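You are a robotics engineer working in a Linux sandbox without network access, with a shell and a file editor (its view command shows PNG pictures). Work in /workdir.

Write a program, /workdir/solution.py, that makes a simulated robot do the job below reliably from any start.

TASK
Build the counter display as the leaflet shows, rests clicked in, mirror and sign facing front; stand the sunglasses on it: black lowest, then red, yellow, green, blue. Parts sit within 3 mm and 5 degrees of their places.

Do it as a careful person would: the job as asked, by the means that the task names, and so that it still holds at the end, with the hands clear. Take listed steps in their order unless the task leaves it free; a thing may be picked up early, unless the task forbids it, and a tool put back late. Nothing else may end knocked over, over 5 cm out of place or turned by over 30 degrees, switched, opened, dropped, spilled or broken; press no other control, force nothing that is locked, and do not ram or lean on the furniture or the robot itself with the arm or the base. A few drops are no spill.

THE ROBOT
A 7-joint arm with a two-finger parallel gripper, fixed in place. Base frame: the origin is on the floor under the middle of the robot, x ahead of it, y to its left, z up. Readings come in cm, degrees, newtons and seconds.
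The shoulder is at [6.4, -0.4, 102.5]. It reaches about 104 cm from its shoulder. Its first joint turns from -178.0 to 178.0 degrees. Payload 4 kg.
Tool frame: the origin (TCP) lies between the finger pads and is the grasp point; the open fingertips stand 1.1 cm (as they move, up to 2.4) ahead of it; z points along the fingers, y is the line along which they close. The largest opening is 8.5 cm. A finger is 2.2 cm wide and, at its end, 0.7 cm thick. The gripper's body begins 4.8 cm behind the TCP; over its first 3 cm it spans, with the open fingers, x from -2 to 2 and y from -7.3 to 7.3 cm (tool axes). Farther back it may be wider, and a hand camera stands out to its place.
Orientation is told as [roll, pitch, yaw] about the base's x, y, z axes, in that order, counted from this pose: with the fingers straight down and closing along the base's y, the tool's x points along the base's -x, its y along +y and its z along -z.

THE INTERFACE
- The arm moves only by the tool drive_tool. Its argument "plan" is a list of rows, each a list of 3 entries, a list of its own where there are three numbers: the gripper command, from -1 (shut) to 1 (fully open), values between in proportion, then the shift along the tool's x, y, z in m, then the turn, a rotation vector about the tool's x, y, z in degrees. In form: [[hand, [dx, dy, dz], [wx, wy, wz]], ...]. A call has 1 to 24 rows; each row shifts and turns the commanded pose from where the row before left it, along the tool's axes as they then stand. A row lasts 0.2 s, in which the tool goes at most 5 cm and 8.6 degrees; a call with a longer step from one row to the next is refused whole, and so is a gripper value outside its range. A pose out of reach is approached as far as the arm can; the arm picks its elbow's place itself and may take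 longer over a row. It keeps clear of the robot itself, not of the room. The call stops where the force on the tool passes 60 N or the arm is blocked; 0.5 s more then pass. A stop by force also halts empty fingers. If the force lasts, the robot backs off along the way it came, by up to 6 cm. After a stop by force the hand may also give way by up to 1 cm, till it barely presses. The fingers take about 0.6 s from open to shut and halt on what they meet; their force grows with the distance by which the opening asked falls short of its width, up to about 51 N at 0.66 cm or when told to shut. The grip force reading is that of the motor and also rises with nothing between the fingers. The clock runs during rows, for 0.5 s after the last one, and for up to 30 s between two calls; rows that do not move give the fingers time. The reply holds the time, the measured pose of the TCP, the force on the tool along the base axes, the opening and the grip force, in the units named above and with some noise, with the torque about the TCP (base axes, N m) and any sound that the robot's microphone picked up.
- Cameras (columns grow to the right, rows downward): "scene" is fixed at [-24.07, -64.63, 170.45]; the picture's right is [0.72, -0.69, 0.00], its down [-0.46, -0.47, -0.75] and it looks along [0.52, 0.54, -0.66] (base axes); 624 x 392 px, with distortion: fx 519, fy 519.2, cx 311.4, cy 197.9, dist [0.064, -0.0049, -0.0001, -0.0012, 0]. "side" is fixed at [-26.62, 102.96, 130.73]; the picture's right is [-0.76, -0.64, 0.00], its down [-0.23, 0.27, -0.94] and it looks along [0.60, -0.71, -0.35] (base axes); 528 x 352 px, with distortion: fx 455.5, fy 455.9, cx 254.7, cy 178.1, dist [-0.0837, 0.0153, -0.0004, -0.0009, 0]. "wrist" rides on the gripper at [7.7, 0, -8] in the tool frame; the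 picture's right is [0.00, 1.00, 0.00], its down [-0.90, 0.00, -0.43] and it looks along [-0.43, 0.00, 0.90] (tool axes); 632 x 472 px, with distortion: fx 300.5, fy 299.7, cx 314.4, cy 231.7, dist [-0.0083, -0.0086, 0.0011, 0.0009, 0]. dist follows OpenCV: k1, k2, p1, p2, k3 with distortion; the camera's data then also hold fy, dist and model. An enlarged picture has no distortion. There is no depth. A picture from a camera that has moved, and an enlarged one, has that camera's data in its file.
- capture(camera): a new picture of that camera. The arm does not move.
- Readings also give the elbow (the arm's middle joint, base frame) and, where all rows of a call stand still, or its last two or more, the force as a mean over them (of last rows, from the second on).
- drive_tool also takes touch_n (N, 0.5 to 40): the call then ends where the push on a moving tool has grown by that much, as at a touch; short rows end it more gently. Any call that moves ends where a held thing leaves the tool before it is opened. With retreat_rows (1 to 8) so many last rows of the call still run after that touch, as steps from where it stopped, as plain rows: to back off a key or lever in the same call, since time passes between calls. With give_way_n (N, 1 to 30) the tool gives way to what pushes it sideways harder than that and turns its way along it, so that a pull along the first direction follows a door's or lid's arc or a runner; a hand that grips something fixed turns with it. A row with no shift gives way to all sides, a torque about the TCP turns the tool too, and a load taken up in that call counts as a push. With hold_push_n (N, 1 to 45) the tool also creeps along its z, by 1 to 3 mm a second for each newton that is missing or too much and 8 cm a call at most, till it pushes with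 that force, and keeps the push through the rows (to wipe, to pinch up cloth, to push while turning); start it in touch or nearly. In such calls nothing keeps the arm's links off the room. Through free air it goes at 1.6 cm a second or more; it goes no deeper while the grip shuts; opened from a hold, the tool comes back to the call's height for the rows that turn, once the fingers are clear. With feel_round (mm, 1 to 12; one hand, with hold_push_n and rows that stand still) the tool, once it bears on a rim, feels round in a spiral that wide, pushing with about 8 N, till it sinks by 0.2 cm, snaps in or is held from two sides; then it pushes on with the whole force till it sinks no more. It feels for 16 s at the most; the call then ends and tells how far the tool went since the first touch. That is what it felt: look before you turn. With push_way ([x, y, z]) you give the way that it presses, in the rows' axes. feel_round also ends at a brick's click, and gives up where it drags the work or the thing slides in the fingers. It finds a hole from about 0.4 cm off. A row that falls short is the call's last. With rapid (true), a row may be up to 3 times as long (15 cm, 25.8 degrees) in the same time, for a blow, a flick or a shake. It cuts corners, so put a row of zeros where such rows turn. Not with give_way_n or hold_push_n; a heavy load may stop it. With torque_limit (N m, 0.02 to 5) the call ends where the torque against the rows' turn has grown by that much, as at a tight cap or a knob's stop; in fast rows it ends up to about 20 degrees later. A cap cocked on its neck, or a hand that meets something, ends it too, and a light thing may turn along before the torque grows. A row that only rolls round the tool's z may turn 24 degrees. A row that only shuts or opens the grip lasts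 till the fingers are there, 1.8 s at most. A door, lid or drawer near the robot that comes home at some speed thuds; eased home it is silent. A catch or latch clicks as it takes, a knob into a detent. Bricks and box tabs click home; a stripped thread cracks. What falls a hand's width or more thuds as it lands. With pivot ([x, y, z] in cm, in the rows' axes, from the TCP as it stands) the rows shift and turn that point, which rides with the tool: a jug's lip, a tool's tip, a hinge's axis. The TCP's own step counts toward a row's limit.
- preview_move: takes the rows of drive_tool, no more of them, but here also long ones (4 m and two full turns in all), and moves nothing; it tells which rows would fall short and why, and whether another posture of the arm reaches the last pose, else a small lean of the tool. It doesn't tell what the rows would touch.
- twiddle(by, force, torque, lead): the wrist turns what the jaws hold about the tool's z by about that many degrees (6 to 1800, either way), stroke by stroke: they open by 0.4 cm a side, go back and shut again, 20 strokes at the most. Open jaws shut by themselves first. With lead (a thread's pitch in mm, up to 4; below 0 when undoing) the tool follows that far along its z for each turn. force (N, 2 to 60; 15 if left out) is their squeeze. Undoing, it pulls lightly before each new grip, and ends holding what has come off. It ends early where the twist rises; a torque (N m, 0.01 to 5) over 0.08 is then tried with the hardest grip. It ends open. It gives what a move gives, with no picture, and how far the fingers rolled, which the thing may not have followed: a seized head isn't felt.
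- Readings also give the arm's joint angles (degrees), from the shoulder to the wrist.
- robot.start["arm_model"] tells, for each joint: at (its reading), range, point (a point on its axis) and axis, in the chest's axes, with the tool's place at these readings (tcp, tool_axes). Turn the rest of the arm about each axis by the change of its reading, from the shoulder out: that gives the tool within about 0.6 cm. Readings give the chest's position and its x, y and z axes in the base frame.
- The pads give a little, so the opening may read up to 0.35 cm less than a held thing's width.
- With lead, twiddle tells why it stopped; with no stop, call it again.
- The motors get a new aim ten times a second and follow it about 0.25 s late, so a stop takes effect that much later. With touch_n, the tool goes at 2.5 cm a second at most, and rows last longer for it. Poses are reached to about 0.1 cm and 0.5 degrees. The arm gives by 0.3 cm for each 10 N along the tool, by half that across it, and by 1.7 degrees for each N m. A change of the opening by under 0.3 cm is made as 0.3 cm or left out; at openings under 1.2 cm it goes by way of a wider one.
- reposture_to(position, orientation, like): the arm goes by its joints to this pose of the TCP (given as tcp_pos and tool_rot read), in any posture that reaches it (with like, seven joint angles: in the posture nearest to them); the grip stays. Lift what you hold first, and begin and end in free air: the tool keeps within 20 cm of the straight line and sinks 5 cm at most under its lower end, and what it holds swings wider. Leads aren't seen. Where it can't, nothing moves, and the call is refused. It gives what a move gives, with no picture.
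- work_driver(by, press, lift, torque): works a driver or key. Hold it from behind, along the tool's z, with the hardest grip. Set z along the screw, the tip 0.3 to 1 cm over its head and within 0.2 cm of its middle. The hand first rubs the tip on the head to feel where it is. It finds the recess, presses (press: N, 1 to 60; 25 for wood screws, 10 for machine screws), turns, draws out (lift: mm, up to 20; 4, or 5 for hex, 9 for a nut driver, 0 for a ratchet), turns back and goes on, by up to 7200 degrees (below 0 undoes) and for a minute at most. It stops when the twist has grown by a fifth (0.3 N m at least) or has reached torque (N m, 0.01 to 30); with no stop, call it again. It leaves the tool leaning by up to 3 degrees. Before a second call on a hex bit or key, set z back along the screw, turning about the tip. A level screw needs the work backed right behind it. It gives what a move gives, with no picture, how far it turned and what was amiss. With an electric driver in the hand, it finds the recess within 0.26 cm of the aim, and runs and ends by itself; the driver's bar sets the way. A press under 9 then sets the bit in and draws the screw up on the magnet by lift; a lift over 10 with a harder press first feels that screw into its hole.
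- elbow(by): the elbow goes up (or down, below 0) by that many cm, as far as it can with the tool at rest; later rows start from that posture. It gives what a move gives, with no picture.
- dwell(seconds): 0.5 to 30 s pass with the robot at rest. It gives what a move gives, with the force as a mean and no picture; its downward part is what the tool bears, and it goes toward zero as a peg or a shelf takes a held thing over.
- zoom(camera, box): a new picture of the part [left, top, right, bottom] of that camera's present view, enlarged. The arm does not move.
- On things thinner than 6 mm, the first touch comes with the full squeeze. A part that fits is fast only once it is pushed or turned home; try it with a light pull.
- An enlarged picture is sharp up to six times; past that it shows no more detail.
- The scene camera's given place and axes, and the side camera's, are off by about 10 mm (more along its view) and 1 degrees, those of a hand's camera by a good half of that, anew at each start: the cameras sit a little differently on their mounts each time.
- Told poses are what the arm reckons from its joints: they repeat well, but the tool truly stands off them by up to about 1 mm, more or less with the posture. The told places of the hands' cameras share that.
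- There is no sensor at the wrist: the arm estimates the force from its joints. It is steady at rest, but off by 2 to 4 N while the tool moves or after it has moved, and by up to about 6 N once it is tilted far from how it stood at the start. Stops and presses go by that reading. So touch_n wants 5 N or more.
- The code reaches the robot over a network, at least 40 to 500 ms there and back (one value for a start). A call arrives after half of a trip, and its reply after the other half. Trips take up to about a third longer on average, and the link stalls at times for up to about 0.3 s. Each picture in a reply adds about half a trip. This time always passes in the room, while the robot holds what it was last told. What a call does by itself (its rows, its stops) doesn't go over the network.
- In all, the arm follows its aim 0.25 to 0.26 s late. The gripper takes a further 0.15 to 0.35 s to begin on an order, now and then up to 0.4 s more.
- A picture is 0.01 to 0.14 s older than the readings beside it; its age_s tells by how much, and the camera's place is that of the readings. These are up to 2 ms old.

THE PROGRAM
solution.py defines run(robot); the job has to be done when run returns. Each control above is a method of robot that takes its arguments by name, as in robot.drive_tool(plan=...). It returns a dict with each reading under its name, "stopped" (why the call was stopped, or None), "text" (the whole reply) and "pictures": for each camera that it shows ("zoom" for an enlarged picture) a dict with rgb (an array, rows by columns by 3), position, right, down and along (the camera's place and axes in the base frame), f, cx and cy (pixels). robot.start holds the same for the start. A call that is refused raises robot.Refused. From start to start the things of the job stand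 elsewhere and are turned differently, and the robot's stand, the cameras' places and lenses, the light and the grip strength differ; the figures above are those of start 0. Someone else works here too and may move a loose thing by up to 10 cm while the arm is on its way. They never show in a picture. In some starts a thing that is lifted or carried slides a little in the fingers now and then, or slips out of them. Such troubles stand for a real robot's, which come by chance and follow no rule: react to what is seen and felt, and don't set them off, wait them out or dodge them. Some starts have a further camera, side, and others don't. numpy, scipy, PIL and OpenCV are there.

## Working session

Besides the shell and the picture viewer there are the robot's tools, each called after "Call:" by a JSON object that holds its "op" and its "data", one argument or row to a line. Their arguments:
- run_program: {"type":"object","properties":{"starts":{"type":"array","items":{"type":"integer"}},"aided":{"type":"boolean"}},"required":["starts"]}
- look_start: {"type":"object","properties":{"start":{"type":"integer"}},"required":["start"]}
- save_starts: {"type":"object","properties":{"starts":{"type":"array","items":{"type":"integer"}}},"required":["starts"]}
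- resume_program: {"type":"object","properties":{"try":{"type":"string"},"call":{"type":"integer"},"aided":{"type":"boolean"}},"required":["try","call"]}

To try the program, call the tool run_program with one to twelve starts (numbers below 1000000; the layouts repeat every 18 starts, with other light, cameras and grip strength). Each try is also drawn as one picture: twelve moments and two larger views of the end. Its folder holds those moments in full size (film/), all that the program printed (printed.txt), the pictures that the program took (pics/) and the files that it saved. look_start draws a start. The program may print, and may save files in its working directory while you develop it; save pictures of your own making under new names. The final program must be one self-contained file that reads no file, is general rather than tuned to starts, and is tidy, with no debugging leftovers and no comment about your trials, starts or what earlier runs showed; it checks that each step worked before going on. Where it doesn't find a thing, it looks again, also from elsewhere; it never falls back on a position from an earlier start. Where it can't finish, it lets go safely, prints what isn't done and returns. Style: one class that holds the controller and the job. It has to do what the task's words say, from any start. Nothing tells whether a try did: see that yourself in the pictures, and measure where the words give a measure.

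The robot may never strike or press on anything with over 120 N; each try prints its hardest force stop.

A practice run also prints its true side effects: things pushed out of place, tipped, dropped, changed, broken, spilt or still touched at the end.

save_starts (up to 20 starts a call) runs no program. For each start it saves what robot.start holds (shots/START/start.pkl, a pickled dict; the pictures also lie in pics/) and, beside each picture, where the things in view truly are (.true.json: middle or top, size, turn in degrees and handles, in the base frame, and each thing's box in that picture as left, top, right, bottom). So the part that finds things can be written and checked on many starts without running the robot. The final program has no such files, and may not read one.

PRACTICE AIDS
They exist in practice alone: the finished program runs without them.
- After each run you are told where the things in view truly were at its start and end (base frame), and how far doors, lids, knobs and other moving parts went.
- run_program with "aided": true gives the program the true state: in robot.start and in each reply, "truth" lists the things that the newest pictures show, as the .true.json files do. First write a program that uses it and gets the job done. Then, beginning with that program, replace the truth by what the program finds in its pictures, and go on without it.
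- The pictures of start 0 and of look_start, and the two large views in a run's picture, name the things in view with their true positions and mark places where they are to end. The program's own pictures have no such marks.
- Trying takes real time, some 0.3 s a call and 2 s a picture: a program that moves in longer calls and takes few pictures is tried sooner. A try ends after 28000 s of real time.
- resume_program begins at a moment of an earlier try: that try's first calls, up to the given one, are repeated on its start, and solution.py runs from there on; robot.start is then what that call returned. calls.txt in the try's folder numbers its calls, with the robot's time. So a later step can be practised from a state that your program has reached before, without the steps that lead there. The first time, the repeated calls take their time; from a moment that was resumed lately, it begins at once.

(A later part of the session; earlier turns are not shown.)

```bash
cd /workdir && cat src/b_parts.py
```

```text
# ---------------------------------------------------------------------------- the kit

STEP_RUN, STEP_RISE = 4.8, 2.8
BASE_HEIGHT = 1.6
GLASSES_ORDER = ("black", "red", "yellow", "green", "blue")

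# Ranges of brightness, redness and yellowness (see tones), counted from those of the tray.
TINTS = {"wood": [(-1.3, 0.7, -0.06, 0.12, -0.13, 0.35)],
         "teak": [(-1.3, 0.5, 0.04, 0.3, -0.2, 0.5)],
         "white": [(-0.8, 1.5, -0.1, 0.1, -0.55, -0.12)], "bright white": [(-0.1, 1.5, -0.1, 0.1, -0.55, -0.1)],
         "white and teal": [(-1.5, 1.5, -2, 0.1, -0.7, -0.12)], "teal": [(-2.5, 1, -3, -0.11, -0.9, -0.1)],
         "black": [(-4, -0.15, -0.14, 0.12, -0.55, -0.15), (-4, -1.15, -0.14, 0.12, -0.55, 0.05)],
         "red": [(-2, 1, 0.3, 4, -0.7, 0.3)], "yellow": [(-1.5, 1, -1.5, -0.1, 0.45, 4)],
         "green": [(-2, 1, -4, -0.25, -0.35, 0.42)], "blue": [(-2, 1, -0.6, 0.25, -4, -0.52)]}


def chain(points):
    points = np.array(points, float)
    return np.stack([points[:-1], points[1:]], 1)


def rectangle(x0, x1, y0, y1, z):
    return chain([(x0, y0, z), (x1, y0, z), (x1, y1, z), (x0, y1, z), (x0, y0, z)])


def box_edges(x0, x1, y0, y1, z0, z1):
    uprights = [((x, y, z0), (x, y, z1)) for x in (x0, x1) for y in (y0, y1)]
    return np.concatenate([rectangle(x0, x1, y0, y1, z0), rectangle(x0, x1, y0, y1, z1), uprights])


def plate_edges(outline, axis, half):
    """The edges of a plate with this outline, whose thickness runs along the given axis."""
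    faces = [np.insert(np.array(outline, float), axis, depth, axis=1) for depth in (-half, half)]
    return np.concatenate([chain(face) for face in faces] + [np.stack(faces, 1)])


def mirrored(outline):
    """A closed outline from its half at positive y."""
    return outline + [(-y, z) for y, z in outline[::-1]] + outline[:1]


def centre_of(shape):
    return np.average(shape.solids[:, :3, 3], 0, np.abs(np.linalg.det(shape.solids)))


def model(tint, solids, edges, body=None, pivot=None):
    """A shape. Its edges have its tint; its body may look different. Turned over about its pivot,
    it looks much the same."""
    shape = Record(solids=boxes(*solids), edges=np.concatenate(edges), tint=TINTS[tint], body=TINTS[body or tint])
    return altered(shape, pivot=pivot or centre_of(shape))


def base_model():
    rim = [np.array([((-13.9, y, z), (13.9, y, z)), ((x, -8.9, z), (x, 8.9, z))])
           for x, y in ((-14.5, -9.5), (14.5, 9.5)) for z in (0, -BASE_HEIGHT)]
    slots = [rectangle(-8.66, 11.66, y - 0.44, y + 0.44, 0) for y in (-8.2, 8.2)]
    slots.append(rectangle(-13.69, -13.11, -7.18, 7.18, 0))
    return model("black", [(-14.5, 14.5, -9.5, 9.5, -BASE_HEIGHT, 0)], rim + slots)


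def side_model():
    outline, solids = [(-9.4, 0), (-9.4, 1.1), (-13, 1.1)], [(-9.4, 10.6, -0.3, 0.3, 0, 1.2)]
    for step in range(5):
        x, z = -13 + STEP_RUN * step, 2.7 + STEP_RISE * step
        outline += [(x, z), (x + 1.6, z), (x + 1.6, z + 0.85), (x + 1.72, z + 0.97),
                    (x + 3.08, z + 0.97), (x + 3.2, z + 0.85), (x + 3.2, z), (x + STEP_RUN, z)]
        solids += [(x, 13, -0.3, 0.3, 1.1, z), (x + 1.6, x + 3.2, -0.3, 0.3, z - 0.1, z + 0.85)]
    outline += [(11, 18.6), (11.82, 18.6), (11.82, 16.2), (12.18, 16.2), (12.18, 18.6),
                (13, 18.6), (13, 1.1), (10.6, 1.1), (10.6, 0), (-9.4, 0)]
    solids.append((11, 13, -0.3, 0.3, 1.1, 18.6))
    return model("white", solids, [plate_edges(outline, 1, 0.3)], "bright white")


def shelf_model():
    board, lip = (-1.5, 1.5, -9.5, 9.5, 0, 0.9), (-1.5, -1.24, -7, 7, 0.9, 1.5)
    holes = [rectangle(-0.83, 0.83, y - 0.35, y + 0.35, z) for y in (-8.2, 8.2) for z in (0, 0.9)]
    holes.append(rectangle(-0.6, 0.4, -0.45, 0.45, 0.9))
    return model("teak", [board, lip], [box_edges(*board), rectangle(*lip[:4], 1.5)] + holes)


def rest_model():
    pieces = [(0.7, 1, -1.4, 1.4, 0, 4.2), (-1, 0.7, -0.6, 0.6, 0, 1.9),
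              (-0.48, 0.48, -0.4, 0.4, -0.7, 0)]
    rounding = np.tile((0.018, -0.018), 3)
    return model("black", pieces, [box_edges(*piece + rounding) for piece in pieces], pivot=(0.85, 0, 2.1))


def sign_model():
    plate = (-0.15, 0.15, -7, 7, 0, 3.4)
    return model("white and teal", [plate], [box_edges(*plate)])


def mirror_model():
    outline = mirrored([(7.82, 0), (7.82, 1.4), (8.58, 1.4), (8.58, 0), (9.5, 0), (9.5, 10.2),
                        (9.27, 10.77), (8.7, 11)])
    return model("black", [(-0.15, 0.15, -9.5, 9.5, 0, 11)], [plate_edges(outline, 0, 0.15)])


def glasses_model():
    outline = np.array(mirrored([
        (0, 3.5), (0.62, 3.35), (0.9, 2.2), (1.33, 0.85), (1.85, 0.26), (2.7, 0.03), (4.2, 0),
        (5.45, 0.2), (6.0, 0.62), (6.3, 1.55), (6.45, 3.45), (6.8, 3.45), (6.8, 4.25),
        (6.4, 4.25), (6.1, 4.6), (5.1, 4.8), (3.3, 4.82), (1.5, 4.77), (0.9, 4.6), (0.65, 4.2),
        (0, 4.2)]))
    frame = plate_edges(outline, 0, 0.2)
    frame[..., 0] += 0.0135 * frame[..., 1] ** 2 - 0.35
    lenses = [(-0.5, -0.15, 1.1 * s, 3.8 * s, 0.2, 4.7) for s in (-1, 1)]
    lenses += [(-0.2, 0.15, 3.8 * s, 6.1 * s, 0.4, 4.6) for s in (-1, 1)]
    temples = [plate_edges([(x, y), (x + 0.22, y), (tip + 0.22, -0.37 * y), (tip, -0.37 * y), (x, y)], 2, 0.32)
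               + (0, 0, 3.88) for x, y, tip in ((0.5, 6.7, 0.42), (0.58, -6.7, 0.76))]
    return model("black", lenses + [(0.52, 0.9, -6.6, 6.6, 3.58, 4.18)], [frame] + temples)


# The bars of the glasses that have the frame's colour.
GLASSES_FRAME = boxes((0.5, 0.9, -6.6, 6.6, 3.58, 4.18), *[
    (x - 0.2, x + 0.2, y0 * side, y1 * side, z0, z1) for side in (-1, 1)
    for x, y0, y1, z0, z1 in ((-0.3, 0, 3.4, 4.1, 4.7), (0, 3.4, 6.4, 4.2, 4.8), (-0.2, 1.9, 5.6, 0, 0.45),
                              (0.15, 5.9, 6.4, 0.6, 4.2), (-0.33, 0.85, 1.4, 0.9, 4.1))])


def tray_model():
    """The tray that the kit comes on, with its holders; the origin is under the base."""
    holders = [(-13.2, 12, y - 1.1, y + 1.1, 0, 1.15) for y in (-13.7, 13.7)]
    holders += [(13.4, 15.6, 20, 36, 0, 1.0), (13.4, 15.6, -39, -18, 0, 2.2)]
    sockets = []
    for x in range(-15, 10, 6):
        holders += [(x - 1.4, x + 1.4, -39.5, -36.5, 0, 0.9),
                    (x + 1.03, x + 1.3, -26.6, -23.8, 0, 4.2),
                    (x - 0.7, x + 1.03, -25.75, -24.65, 0, 1.8),
                    (x - 1.0, x - 0.75, -31.2, -19.2, 0, 0.6)]
        sockets.append(rectangle(x - 0.55, x + 0.55, -38.48, -37.52, 0.9))
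    pieces = holders + [(-17.5, 16.5, -40.4, 40.4, -0.9, 0)]
    return model("wood", pieces, [box_edges(*piece) for piece in pieces] + sockets)


def moved(shape, pose):
    """The shape as seen from a frame in which it has this pose."""
    return Record(solids=pose @ shape.solids, edges=apply(pose, shape.edges), tint=shape.tint)


BASE_SEAT = shift(0, 0, BASE_HEIGHT)
BASE, TRAY = moved(base_model(), BASE_SEAT), tray_model()

# The table, the leaflet that leans behind the tray, and the neighbouring work, in the tray's frame.
SURROUNDINGS = np.concatenate([
    boxes((-21, 40, -50, 50, -10, -0.9), (-25, 40, 45, 120, -10, 12), (-40, 40, -120, -52, -10, 30)),
    shift(17.1) @ turn("y", 14.6) @ boxes((0, 3, -5, 90, -1, 30))])


def stances_of(shape):
    """The poses in which a shape lies steadily on a level top, its centre over the origin."""
    points, centre, poses = shape.edges.reshape(-1, 3), centre_of(shape), []
    for *normal, offset in ConvexHull(points).equations:
        pose = spin(Rotation.align_vectors([(0, 0, -1)], [normal])[0].as_rotvec()) @ shift(*-centre)
        height = -offset - centre @ normal
        x, y, z = apply(pose, points).T
        foot = cv2.convexHull(np.float32([x, y]).T[z < 0.02 - height])
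        steady = cv2.pointPolygonTest(foot, (0, 0), True) > 0.12 * height
        if steady and all(pose[2, :3] @ other[2, :3] < 0.97 for other in poses):
            poses.append(shift(0, 0, height) @ pose)
    return poses


def grips(closing, width, point, depth, leans, cost=0.0, spread=1.6, stance=np.eye(4)):
    """Grips that close along an axis of the part, as it lies in a stance. The fingers come opened
    wider by spread, lean about that axis, end at some depth past the point, and open by play to
    let go. The tool comes in at the pose entry and holds the part at pose."""
    choices = []
    for lean, heading in itertools.product(leans, (0, 180) if closing == "y" else (90, 270)):
        frame = inverse(stance) @ shift(*point) @ turn(closing, lean) @ turn("z", heading) @ DOWN
        pose = frame @ shift(0, 0, depth - tip_ahead(width))
        choices.append(Record(width=width, spread=spread, play=min(spread, 0.85), cost=cost + abs(lean) / 12,
                              final=True, contact=apply(frame, (0, 0, depth / 2)), pose=pose, entry=pose))
    return choices


def changed(choices, **values):
    return [altered(grip, **values) for grip in choices]


def interim(choices):
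    """Marks grips as fit for shifting a part on the tray, and hardly for setting it in."""
    return changed(choices, final=False)


def corner(lean):
    """How far the lower corner of a leaning fingertip stands below its middle."""
    return 1.1 * abs(np.sin(np.radians(lean)))


def across(shape, stance, places, leans):
    """Grips from above across a long part that lies in a stance."""
    x, _, z = apply(stance, shape.edges.reshape(-1, 3)).T
    tips = max(z.max() - 1.6, 0.15)
    low, high = x[z > tips].min(), x[z > tips].max()
    return [grip for y, lean in itertools.product(places, leans) for spread, cost in ((1.6, 0), (0.7, 3))
            for grip in grips("x", high - low, ((low + high) / 2, y, tips + corner(lean)), 0, [lean],
                              cost + y ** 2 / 12, spread, stance)]


def scooping(choices):
    """The same grips for a part that lies over the end of a ledge. The hand can't lie as flat as the
    part, so it comes in steeper and wide open, and the closing fingers tilt the part up."""
    return [altered(grip, entry=grip.pose @ about((0, 0, 3.7), turn("x", angle)), spread=3.4, cost=9)
            for grip in choices for angle in (-23, 23)]


def watched(choices, ends):
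    """Makes those grips dearer in which the hand's camera sees neither of the part's ends."""
    for grip in choices:
        x, _, z = apply(inverse(grip.pose), ends).T
        bearing = np.degrees(np.arctan2(7.7 - x, z + 8))
        grip.cost += 0 if ((bearing > -8) & (bearing < 29)).any() else 4
    return choices


def side_grips(_):
    """By its faces or, where it has fallen flat, by its back edge and a step, its post or a tab."""
    faces = [grip for grip in grips("y", 0.6, (3.8, 0, 11.1), 3, (0, -10, -20), spread=2) if grip.pose[0, 0] < 0]
    spots = ((9.6, 12.6, 6.8, (0, 15, 28), 0), (12, 17, 2, (0, 15, 28), 4), (3.8, 12.3, 1.6, [0], 8), (-1, 9.5, 1.6, [0], 9))
    edges = [grip for x, z, width, leans, cost in spots for lean in leans for face in (-1, 1)
             for grip in grips("x", width, (x, -face * z, corner(lean) - 0.2), 0, [face * lean],
                               cost, 1.0, turn("x", 90 * face))]
    return faces + interim(edges)


def shelf_grips(shape):
    board = across(shape, np.eye(4), (0, -2.5, 2.5, -5, 5, -8.2, 8.2), range(-40, 41, 10))
    others = [grip for y in (0, -2.5, 2.5, -5, 5) for lean in (0, -10, 10)
              for grip in grips("x", 0.26, (-1.37, y, 0.98 + corner(lean)), 0, [lean], 7 + abs(y) / 2)]
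    for stance in stances_of(shape):
        if stance[2, 2] < 0.5:
            others += across(shape, stance, (0, -5, 5), (0, -20, 20))
    others += scooping([grip for y in (-8.2, 8.2)
                        for grip in grips("x", 0.9, (-0.45, y, 1.5), 1.5, (0, -25, 25), stance=turn("y", -90))])
    return watched(board + interim(others), [(0, -8.2, 0.9), (0, 8.2, 0.9)])


def rest_grips(_):
    block = [grip for lean, z in ((0, 0.85), (-10, 0.95), (-20, 1.08), (-32, 1.25), (-45, 1.25),
                                  (-58, 1.0), (-72, 0.95), (-90, 0.95))
             for grip in grips("y", 1.2, (0.3 - 1.1 * np.cos(np.radians(lean)), 0, z), 0, [lean])]
    edges = grips("y", 2.8, (0.85, 0, 2.3), 0.9, (0, -20, 20, 35, 45, 55, 70, 90), 3)
    edges += [grip for lean in (35, 45, 55, 65, 78, 90, 105, 120) for z in (0.7, 1.4, 2.1, 2.8)
              for spread, cost in ((1.6, 5), (0.8, 8))
              for grip in grips("y", 2.8, (0.1 + 1.1 * abs(np.cos(np.radians(lean))), 0, z), 0, [lean], cost, spread)]
    faces = grips("x", 0.3, (0.85, 0, 3.4), 0.6, (0, -30, 30, -45, 45, -60, 60, -90, 90), 5)
    return block[:8] + interim(block[8:] + edges + faces)


def plate_grips(half, height, places):
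    return watched([grip for y in places
                    for grip in grips("x", 0.3, (0, y, height), 1.5, range(-48, 49, 12), abs(y) / 4, 2)],
                   [(0, -half, height), (0, half, height)])


def sign_grips(shape):
    lying = [grip for stance in stances_of(shape) for grip in across(shape, stance, (0, -4, 4), [0])]
    ends = [grip for y in (-5.5, 5.5) for grip in grips("x", 0.3, (0, y, 3.4), 1.5, (0, -25, 25))]
    return plate_grips(7, 3.4, (0, -2.5, 2.5, -5, 5)) + interim(lying + scooping(ends))


def mirror_grips(_):
    """By its top edge or, where it has fallen, by an end."""
    ends = [grip for side in (-1, 1) for z in (4, 6.5, 9)
            for grip in grips("x", 0.3, (0, -side * z, 9.5), 1.5, [side * lean for lean in (0, 20, 40)], 3, 2, turn("x", 90 * side))]
    return plate_grips(9.5, 11, (0, -3, 3, -5.5, 5.5, -7.8, 7.8)) + interim(ends)


def glasses_grips(shape):
    """Across the frame and the folded temples or, where there is little room, on the rim alone."""
    choices = changed([grip for y in (-3.6, 3.6) for grip in grips("x", 1.3, (0.25, y, 4.8), 2.1, (0, -10, 10))],
                      play=1.6)
    choices += [grip for y in (-3.0, 3.0)
                for grip in grips("x", 0.4, (-0.23, y, 4.8), 0.55, [0], 8, stance=about((-0.23, y, 0), turn("z", 1.4 * y)))]
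    lying = [grip for stance in stances_of(shape) for grip in across(shape, stance, (-3.6, 3.6), (0, -15, 15, -30, 30))]
    ends = [grip for y in (-4.2, 4.2) for grip in grips("x", 1.3, (0.28, y, 4.8), 2.1, (0, -15, 15))]
    return choices + interim(lying + scooping(ends))


def kind(shape, grips_of, entry, caught, lift, homes=(), play=0, nose=0, sure=0.15,
         pick_tilts=(0,), place_tilts=(0,), slack=(0.05, 0.05, 0.03, 0.2, 0.2, 0.3)):
    """What there is to know of one kind of part.

    entry, caught: the heights over its seat at which it meets the seat, and is safely in it.
    lift: how far it is drawn up from where it was taken.
    homes: its places in the tray's holders.
    play: how far it tilts in its holder; nose: the height of the point that enters its seat first.
    sure: how well its edges of every direction have to show in a picture, compared with their mean.
    pick_tilts, place_tilts: the tilts toward the robot at which it may be taken and set in.
    slack: how far it can move in its seat.
    """
    return Record(**locals(), grips=grips_of(shape), stances=stances_of(shape))


ROW = range(-15, 10, 6)
KINDS = {
    "side": kind(side_model(), side_grips, entry=1.1, caught=0.8, lift=2.0,
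                 homes=[shift(-0.2, y, 0.1) for y in (13.7, -13.7)], slack=(0.1, 0.05, 0.03, 0.7, 0.1, 0.2)),
    "shelf": kind(shelf_model(), shelf_grips, entry=1.0, caught=0.75, lift=1.6, sure=0.58),
    "rest": kind(rest_model(), rest_grips, entry=0.7, caught=0.38, lift=1.6, sure=0.58,
                 homes=[shift(x, -38, 0.9) for x in ROW]),
    "sign": kind(sign_model(), sign_grips, entry=1.1, caught=0.85, lift=1.8, homes=[shift(14.5, 28, 0.1)],
                 play=3, pick_tilts=(0, 3, 6, 9, 12), slack=(0.05, 0.15, 0.03, 0.2, 2, 0.3)),
    "mirror": kind(mirror_model(), mirror_grips, entry=3.8, caught=0.9, lift=2.8, homes=[shift(14.5, -28.5, 0.1)],
                   play=2, nose=1.4, pick_tilts=(0, 2, 4), place_tilts=(0, 2, 4, 6, 8, 10, 13, 15, 17, 19),
                   slack=(0.05, 0.1, 0.03, 0.2, 1, 0.3)),
    "glasses": kind(glasses_model(), glasses_grips, entry=1.9, caught=0.4, lift=2.6, play=6,
                    homes=[shift(x - 0.3, -25.2, 0) @ turn("y", 4) for x in ROW], pick_tilts=(2, 6),
                    place_tilts=(3, 5, 7), slack=(0.15, 0.3, 0.05, 0.5, 3, 1.5))}

# The ends of the mirror's and the left side's holders, over which a lying part can be laid.
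LEDGES = [shift(14.5, -37.4, 2.2), shift(-11.6, 13.7, 1.15) @ turn("z", 90)]

# The places to fill, in the leaflet's order.
PLACES = ([("side", 0), ("side", 1)] + [(name, step) for name in ("shelf", "rest") for step in range(5)]
          + [("sign", 0), ("mirror", 0)] + [("glasses", step) for step in range(5)])
```

```bash
cd /workdir && cat src/c_vis.py
```

```text
# ---------------------------------------------------------------------------- vision

CELL = 0.25
COARSE = 4
CORNERS = np.array(list(itertools.product((-1, 1), (-1, 1), (-1, 1), [1])))
INNER = np.array(list(itertools.product((-0.6, 0, 0.6), repeat=3)))
RIMS = np.linspace(*box_edges(-1, 1, -1, 1, -1, 1).swapaxes(0, 1), 9).reshape(-1, 3)


def camera_pose(picture):
    axes = np.array([picture["right"], picture["down"], picture["along"]]).T
    pose = shift(*picture["position"])
    pose[:3, :3] = Rotation.from_matrix(axes).as_matrix()
    return pose


def make_view(picture, camera, robot):
    """A pinhole picture, ready for measuring, with the boxes of the robot that may be in it."""
    told = camera_pose(picture)
    smooth = cv2.GaussianBlur(picture["rgb"].astype(np.float32), (0, 0), 0.8)
    lines = cv2.blur(smooth, (1, 5))
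    grain = np.median(np.linalg.norm(lines[:, 2:] - lines[:, :-2], axis=2)) / 2
    return Record(rgb=picture["rgb"], smooth=smooth, grain=grain, told=told, pose=told @ camera.mount,
                  f=picture["f"], centre=np.array([picture["cx"], picture["cy"]]), robot=robot, camera=camera,
                  heed=np.ones(smooth.shape[:2], np.float32))


def tones(rgb):
    """Brightness, redness and yellowness as logarithms. Shadows hardly change the last two, and
    highlights on wood hardly change the redness."""
    red, green, blue = np.moveaxis(np.log(rgb + 6), -1, 0)
    return np.stack([(red + green + blue) / 3, red - 1.5 * green + 0.5 * blue, green - blue], -1)


def likeness(rgb, tint, wood):
    """How well colours match a tint, from 0 to 1."""
    relative = tones(rgb) - wood
    inside = [np.minimum(relative - span[0::2], span[1::2] - relative) / (0.3, 0.04, 0.1) for span in tint]
    return np.clip(np.min(inside, -1).max(0) + 0.5, 0, 1)


def project(view, points):
    """Pixels and depths of points."""
    local = (points - view.pose[:3, 3]) @ view.pose[:3, :3]
    depth = np.maximum(local[..., 2], 0.1)
    return local[..., :2] / depth[..., None] * view.f + view.centre, depth


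def in_picture(view, pixels, border=3):
    size = np.array(view.rgb.shape[1::-1])
    return ((pixels > border) & (pixels < size - 1 - border)).all(-1)


def sample(image, pixels):
    return cv2.remap(image, pixels.astype(np.float32), None, cv2.INTER_LINEAR,
                     borderMode=cv2.BORDER_REPLICATE)


def visible(view, points, solids):
    pixels, depth = project(view, points)
    seen = in_picture(view, pixels) & (depth > 3)
    seen[seen] = ~hidden(view.pose[:3, 3], points[seen], np.concatenate([solids, view.robot]))
    return seen


def edge_samples(view, shape, pose, solids, spacing=6):
    """Points on the visible edges of a shape, in its frame, with their edges' directions."""
    ends, depth = project(view, apply(pose, shape.edges))
    length = np.linalg.norm(ends[:, 1] - ends[:, 0], axis=1)
    counts = np.where((length > 5) & (depth > 1).any(1), np.clip(length / spacing, 1, 250), 0)
    counts = counts.astype(int)
    edge = np.repeat(np.arange(len(counts)), counts)
    share = (np.arange(len(edge)) - np.repeat(np.cumsum(counts) - counts, counts) + 0.5)
    way = shape.edges[edge, 1] - shape.edges[edge, 0]
    points = shape.edges[edge, 0] + way * (share / counts[edge])[:, None]
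    seen = visible(view, apply(pose, points), solids)
    return points[seen], way[seen] / np.linalg.norm(way[seen], axis=1, keepdims=True)


def unexplained(view, things, solids):
    """The view, with little heed paid to the edges that belong to these things."""
    heed = view.heed.copy()
    for thing in things:
        points = edge_samples(view, thing.shape, thing.pose, solids, 3)[0]
        for pixel, depth in zip(*project(view, apply(thing.pose, points))):
            cv2.circle(heed, pixel.round().astype(int).tolist(), int(0.08 * view.f / depth + 1.5), 0.05, -1)
    return altered(view, heed=heed)


def edge_candidates(view, shape, pose, solids, reach):
    """For points on a shape's edges, the picture's edges within reach that border on its tint."""
    points, ways = edge_samples(view, shape, pose, solids)
    if not len(points):
        return None
    pixels, depth = project(view, apply(pose, points))
    along = project(view, apply(pose, points + 0.01 * ways))[0] - pixels
    along /= np.maximum(np.linalg.norm(along, axis=1, keepdims=True), 1e-9)
    across = along[:, ::-1] * (-1, 1)
    span = int(np.clip(reach * view.f / np.median(depth), 3, 70)) + 3
    steps = np.arange(-span, span + 1)
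    line = pixels[:, None] + steps[:, None] * across[:, None]
    profile = sum(sample(view.smooth, line + offset * along[:, None])
                  for offset in (-2.4, -1.2, 0, 1.2, 2.4)) / 5
    slope = np.linalg.norm(profile[:, 3:-1] - profile[:, 1:-3], axis=2) / 2
    before, here, after = slope[:, :-2], slope[:, 1:-1], slope[:, 2:]
    contrast = (here - 2 * view.grain) / (profile[:, 3:-3].mean(2) + 25)
    peak = (here > before) & (here >= after) & (contrast > 0.008)
    offsets = steps[3:-3] + 0.5 * (before - after) / np.minimum(before - 2 * here + after, -1e-9)
    strength = np.where(peak, np.clip(contrast / 0.08, 0.05, 1) ** 0.7, 0) * sample(view.heed, line[:, 3:-3])
    if view.camera.wood is not None:
        match = likeness(profile, shape.tint, view.camera.wood)
        left, right = np.maximum(match[:, :-6], match[:, 1:-5]), np.maximum(match[:, 5:-1], match[:, 6:])
        eye, aside = view.pose[:3, 3], across @ view.pose[:3, :2].T * (2 * depth / view.f)[:, None]
        body = [hidden(eye, 2 * (apply(pose, points) + way) - eye, pose @ shape.solids, 0)[:, None]
                for way in (-aside, aside)]
        outline = np.where(body[0], left * (1 - 0.75 * right), right * (1 - 0.75 * left))
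        strength *= 0.04 + 0.96 * np.where(body[0] == body[1], np.maximum(left, right), outline)
    return Record(view=view, points=points, pixels=pixels, across=across, strength=strength,
                  offsets=np.where(peak, offsets, 0), scale=depth / view.f)


def edge_pull(found, pose, blur):
    """Normal equations for a small move of the shape (first six) and of the camera (last six),
    and for each edge point how well an edge of the picture bears it out."""
    view = found.view
    world = apply(pose, found.points)
    pixels, depth = project(view, world)
    miss = found.offsets - ((pixels - found.pixels) * found.across).sum(1)[:, None]
    sigma = np.maximum(blur / found.scale, 0.9)[:, None]
    share = found.strength * np.exp(-0.5 * (miss / sigma) ** 2)
    share /= share.sum(1, keepdims=True) + 0.12
    weight = share.sum(1)
    normal = np.c_[found.across, -((pixels - view.centre) * found.across).sum(1) / view.f]
    own = normal @ view.pose[:3, :3].T @ pose[:3, :3]
    local = (world - view.pose[:3, 3]) @ view.pose[:3, :3]
    slopes = np.c_[own, np.cross(found.points, own), -normal, -np.cross(local, normal)]
    trust = 0.15 / (0.05 ** 2 + found.scale ** 2 + blur ** 2)
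    pull = (share * miss).sum(1) * depth / view.f
    return slopes.T @ (slopes * (weight * trust)[:, None]), slopes.T @ (pull * trust), weight, own


def twist(vector):
    return shift(*vector[:3]) @ spin(vector[3:])


def untwist(pose):
    return np.r_[pose[:3, 3], rotation_vector(pose)]


def stiffness(play, frame=np.eye(4)):
    """The information matrix of a guess that may be off by so many cm and degrees, along and
    about the axes of a frame that is given in the guess's own."""
    back = inverse(frame)
    change = np.kron(np.eye(2), back[:3, :3])
    change[:3, 3:] = np.cross(back[:3, 3], back[:3, :3].T).T
    return change.T @ np.diag(1 / np.r_[play[:3], np.radians(play[3:])] ** 2) @ change


def level_stiffness(play, shape, pose):
    """The same, with the play counted along level axes through the middle of the shape."""
    middle = apply(pose, shape.edges.reshape(-1, 3)).mean(0)
    return stiffness(play, inverse(pose) @ shift(*middle))


def gather(views, shapes, pose, solids, reach):
    solids = np.concatenate([solids] + [pose @ shape.solids for shape in shapes])
    found = [edge_candidates(view, shape, pose, solids, reach) for view in views for shape in shapes]
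    return [item for item in found if item]


def fit(views, shapes, guess, prior, solids, reach=0.4):
    """The pose near the guess at which the shapes' edges lie on those of the pictures, with the
    share of visible edge that was found and the number of visible edge points."""
    pose = guess
    for distance in (reach, min(reach, max(reach / 2.5, 0.2)), 0.1):
        found = gather(views, shapes, pose, solids, distance)
        if not found:
            return Record(pose=guess, support=0.0, weakest=0.0, count=0)
        for blur in np.geomspace(distance / 2, distance / 5, 6):
            pulls = [edge_pull(item, pose, blur) for item in found]
            information = prior + sum(pull[0][:6, :6] for pull in pulls)
            push = sum(pull[1][:6] for pull in pulls) - prior @ untwist(inverse(guess) @ pose)
            pose = pose @ twist(np.linalg.solve(information, push))
    weights, normals = (np.concatenate([pull[index] for pull in pulls]) for index in (2, 3))
    normals /= np.linalg.norm(normals, axis=1, keepdims=True)
    weakest = eigvalsh(normals.T * weights @ normals + 2 * weights.mean() * np.eye(3),
                       normals.T @ normals + 2 * np.eye(3))[0]
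    return Record(pose=pose, support=weights.mean(), weakest=weakest, count=len(weights))


def best_of(finds):
    return max(finds, key=lambda found: found.support + found.weakest)


def evidence(found):
    """Ranks fits that show different edges of a shape: each edge point counts for or against."""
    return (found.support + found.weakest / 2 - 0.4) * found.count


def hunt(views, shape, pose, prior, solids, tries=30):
    """The best of many fits that begin anywhere within the prior's play round a pose."""
    draws = np.random.default_rng(0).multivariate_normal(np.zeros(6), np.linalg.inv(prior), tries)
    return best_of(fit(views, [shape], pose @ twist(draw), prior, solids, 0.8) for draw in draws)


def calibrate(views, shapes, guess, solids, mount, reaches, rise):
    """Finds the camera's true seat on the hand, and the pose of level shapes whose height is
    known to within rise, from several views."""
    pose, pulls = guess, []
    prior = np.diag(1 / np.r_[5, 5, rise, np.radians([0.01, 0.01, 5]), [0.4] * 3, np.radians([0.6] * 3)] ** 2)
    for distance in reaches:
        for view in views:
            view.pose = view.told @ mount
        found = gather(views, shapes, pose, solids, distance)
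        for blur in np.geomspace(distance / 2, distance / 5, 6):
            pulls = [edge_pull(item, pose, blur) for item in found]
            offset = np.r_[untwist(inverse(guess) @ pose), untwist(mount)]
            step = np.linalg.solve(prior + sum(pull[0] for pull in pulls),
                                   sum(pull[1] for pull in pulls) - prior @ offset)
            pose, mount = pose @ twist(step[:6]), mount @ twist(step[6:])
            for view in views:
                view.pose = view.told @ mount
    return pose, mount, np.concatenate([pull[2] for pull in pulls] + [[0]]).mean()


def on_plane(view, pixels, height):
    """Where the rays through these pixels meet the level plane at this height."""
    rays = np.c_[(pixels - view.centre) / view.f, np.ones(len(pixels))] @ view.pose[:3, :3].T
    eye = view.pose[:3, 3]
    return eye + rays * ((height - eye[2]) / np.minimum(rays[:, 2], -0.05))[:, None]


def uncovered(view, solids):
    """A mask of the pixels that neither the solids nor the robot cover."""
    free = np.ones(view.rgb.shape[:2], np.uint8)
    for corners in np.concatenate([solids, view.robot])[:, :3] @ CORNERS.T:
        outline, distance = project(view, corners.T)
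        if distance.min() > 1:
            cv2.fillConvexPoly(free, cv2.convexHull(outline.round().astype(np.int32)), 0)
    return free


def base_guesses(view):
    """Poses of the dark, colourless rectangles in a view that have the base's proportions."""
    bright, _, yellow = np.moveaxis(tones(cv2.GaussianBlur(view.smooth, (0, 0), 1.5)), -1, 0)
    free = cv2.erode(uncovered(view, view.robot), np.ones((9, 9), np.uint8))
    eye, guesses = view.pose[:3, 3], []
    for darker, paler in itertools.product((0.35, 0.6, 0.85, 1.1), (0.12, 0.25)):
        mask = (bright < np.percentile(bright, 70) - darker) & (yellow < np.percentile(yellow, 90) - paler)
        mask = cv2.morphologyEx(mask * free, cv2.MORPH_OPEN, np.ones((9, 9), np.uint8))
        for contour in cv2.findContours(mask, cv2.RETR_EXTERNAL, cv2.CHAIN_APPROX_NONE)[0]:
            pixels = contour[:, 0].astype(float)
            if cv2.contourArea(contour) < 3000 or not in_picture(view, pixels).all():
                continue
            flat = on_plane(view, pixels, eye[2] - 50)[:, :2].astype(np.float32)
            middle, size, angle = cv2.minAreaRect(flat)
            if not 1.35 < max(size) / min(size) < 1.75 or cv2.contourArea(flat) < 0.8 * np.prod(size):
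                continue
            angle = (angle + (90 if size[0] < size[1] else 0) + 90) % 180 - 90
            centre = eye + (np.r_[middle, eye[2] - 50] - eye) * np.sqrt(29 * 19 / np.prod(size))
            guesses.append(shift(*centre) @ turn("z", angle) @ inverse(BASE_SEAT))
    return guesses


def plan_view(views, frame, height, tint, solids):
    """A map of how well the level plane at this height in the frame matches the tint, leaving out
    what the solids hide or cover. Gives the map, the weights and the place of each cell."""
    cells = np.stack(np.meshgrid(np.arange(-24, 22, CELL), np.arange(-50, 50, CELL), [height],
                                 indexing="ij"), -1)[:, :, 0]
    total, weight = np.zeros((2,) + cells.shape[:2], np.float32)
    for view in views:
        pixels, depth = project(view, apply(frame, cells))
        seen = sample(uncovered(view, solids), pixels) * in_picture(view, pixels) * (view.f / depth) ** 2
        total += seen * likeness(sample(view.smooth, pixels), tint, view.camera.wood)
        weight += seen
    return total / np.maximum(weight, 1e-6), weight > 0, cells


def flat_guesses(views, frame, shape, stance, solids, limit):
    """Poses at which a part that lies on the frame's floor in this stance would fill a patch of its tint."""
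    corners = (stance @ shape.solids)[:, :3] @ CORNERS.T
    match, seen, cells = plan_view(views, frame, 0.55 * corners[:, 2].max(), shape.body, solids)
    match = np.where(seen, match, 0.25).astype(np.float32)
    radius = np.linalg.norm(corners[:, :2], axis=1).max()
    half = int(radius / CELL) + 4
    best, angles = np.zeros_like(match), np.zeros_like(match)
    for angle in np.linspace(0, 360, 4 * int(2.5 * radius + 2), endpoint=False):
        inside = np.zeros((2 * half + 1,) * 2, np.uint8)
        for box in turn("z", angle)[:2, :3] @ corners:
            outline = (16 * (box.T[:, ::-1] / CELL + half)).astype(np.int32)
            cv2.fillConvexPoly(inside, cv2.convexHull(outline), 1, shift=4)
        ring = cv2.dilate(inside, np.ones((5, 5), np.uint8)) - inside
        score = cv2.filter2D(match, -1, inside / inside.sum() - 0.6 * ring / ring.sum())
        angles[score > best] = angle
        best = np.maximum(best, score)
    best[(np.abs(cells[..., 0] + 1.5) > 18.5) | (np.abs(cells[..., 1]) > 43)] = 0
    top = (best == cv2.dilate(best, np.ones((9, 9), np.uint8))) & (best > 0.3)
    peaks = sorted(zip(*np.nonzero(top)), key=lambda cell: -best[cell])[:limit]
    return [frame @ shift(*cells[cell][:2], 0) @ turn("z", angles[cell] + flip) @ stance
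            for cell in peaks for flip in (0, 180)]


def colours_at(view, points):
    return sample(view.smooth, project(view, points)[0][None])[0] if len(points) else np.zeros((0, 3))


def tint_at(view, points, tint):
    return likeness(colours_at(view, points), tint, view.camera.wood)


def agreement(view, pans, things, solids_without):
    """For each small turn of the camera, how well the things show their tints where they should."""
    scores = np.zeros(len(pans))
    for thing in things:
        points = np.concatenate([apply(thing.pose @ box, RIMS) for box in grown(thing.shape.solids, -0.3)])
        points = points[visible(view, points, solids_without(thing))]
        if len(points) > 20:
            local = apply(inverse(view.pose), points)
            turned = apply(view.pose, (local @ np.array(pans)[:, :3, :3]).reshape(-1, 3))
            pixels = project(view, turned)[0].reshape(len(pans), -1, 2)
            scores += likeness(sample(view.smooth, pixels), thing.shape.tint, view.camera.wood).mean(1)
    return scores


def surplus(view, tint, solids, breadth):
    """For a coarse grid of pixels: how much better they match the tint than their surroundings of
    this breadth and the known solid behind them do, and the depth of that solid."""
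    match = likeness(view.smooth[::COARSE, ::COARSE], tint, view.camera.wood)
    pixels = COARSE * np.indices(match.shape).reshape(2, -1).T[:, ::-1]
    ends = apply(view.pose, np.c_[(pixels - view.centre) / view.f, np.ones(len(pixels))])
    depths = np.array([first_hit(view.pose[:3, 3], ends, solid[None]) for solid in [*solids, *view.robot]])
    owner, depth = depths.argmin(0).reshape(match.shape), depths.min(0).reshape(match.shape)
    span = int(breadth * view.f / np.median(depth[np.isfinite(depth)]) / COARSE)
    broad = cv2.morphologyEx(match, cv2.MORPH_OPEN, np.ones((span, span), np.uint8))
    gain = np.zeros_like(match)
    for index in np.unique(owner[np.isfinite(depth)]):
        own = (owner == index) & np.isfinite(depth)
        gain[own] = match[own] - np.maximum(broad[own], max(match[own].mean(), 0.5))
    return np.dstack([gain, np.minimum(depth, 1e3)]).astype(np.float32)


def skin_of(shape, count, random):
    """Points spread evenly over a shape's faces, with the faces' normals."""
    faces = [(box, axis, side) for box in shape.solids for axis in range(3) for side in (-1, 1)]
    areas = np.array([abs(np.linalg.det(box)) / np.linalg.norm(box[:3, axis]) for box, axis, _ in faces])
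    points, normals = [], []
    for index in np.searchsorted(np.cumsum(areas) / areas.sum(), (np.arange(count) + 0.5) / count):
        box, axis, side = faces[index]
        points.append(apply(box, np.insert(random.uniform(-1, 1, 2), axis, side)))
        normals.append(side * box[:3, axis] / np.linalg.norm(box[:3, axis]))
    return np.array(points), np.array(normals)


def loose_guesses(views, frame, shape, solids):
    """Poses, at any height and slant, at which a shape would best cover a patch of its tint that
    the known solids don't account for. Random first guesses are improved by random steps."""
    def gains(view, known, points):
        pixels, depth = project(view, points)
        gain, behind = np.moveaxis(sample(known, pixels / COARSE), -1, 0)
        return gain * (depth < behind + 0.3) * in_picture(view, pixels)

    def scores(poses):
        axes = poses[:, :3, :3].swapaxes(1, 2)
        points, facing, total = skin @ axes + poses[:, None, :3, 3], normals @ axes, 0
        for view, known in zip(views, maps):
            rays = view.pose[:3, 3] - points
            area = np.maximum((rays * facing).sum(-1), 0) / np.linalg.norm(rays, axis=-1)
            total += (area * gains(view, known, points)).sum(1)
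        return total

    def placed(places, turns):
        poses = np.tile(np.eye(4), (len(places), 1, 1))
        poses[:, :3, 3], poses[:, :3, :3] = places, Rotation.from_rotvec(turns).as_matrix()
        return poses

    random = np.random.default_rng(0)
    skin, normals = skin_of(shape, 120, random)
    breadth = max(6, np.median(np.ptp(skin, axis=0)))
    maps = [surplus(view, shape.body, solids, breadth) for view in views]
    middle = (skin.min(0) + skin.max(0)) / 2
    skin -= middle
    spots = apply(frame, random.uniform((-20, -44, 0), (18, 44, 22), (1000, 400, 3)))
    merit = sum(gains(view, known, spots) for view, known in zip(views, maps))
    spots = spots.reshape(-1, 3)[np.argsort(-merit.ravel())[:500]].repeat(16, 0)
    poses = placed(spots, Rotation.random(len(spots), 0).as_rotvec())
    arms = np.sqrt(skin.var(0).sum() - skin.var(0))
    for size, kept in zip(np.geomspace(1.0, 0.1, 24), np.geomspace(80, 12, 24).astype(int)):
        poses = poses[np.argsort(-scores(poses))[:kept]]
        steps = random.normal(0, size, (kept * 30, 6)) * (random.random((kept * 30, 6)) < 0.5)
        steps[::30] = 0
        trials = poses.repeat(30, 0) @ placed(steps[:, :3], steps[:, 3:] / arms)
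        poses = trials[30 * np.arange(kept) + scores(trials).reshape(kept, 30).argmax(1)]
    distinct = []
    for pose in poses[np.argsort(-scores(poses))]:
        if all(max(np.divide(difference(pose, other), (1, 20))) > 1 for other in distinct):
            distinct.append(pose)
    return [pose @ shift(*-middle) for pose in distinct[:4]]


def flipped(shape, pose):
    """A pose, and those in which the shape is turned over about one of its axes."""
    return [pose] + [pose @ about(shape.pivot, turn(axis, 180)) for axis in "zyx"]


def filling(views, shape, pose, solids):
    """How well the pictures show the shape's tint where its body would be."""
    points = np.concatenate([apply(pose @ box, INNER) for box in shape.solids])
    bulk = np.repeat(np.abs(np.linalg.det(shape.solids)), len(INNER))
    total = weight = 0.0
    for view in views:
        seen = visible(view, points, solids)
        total += tint_at(view, points[seen], shape.body) @ bulk[seen]
        weight += bulk[seen].sum()
    return total / max(weight, 1e-9)
```

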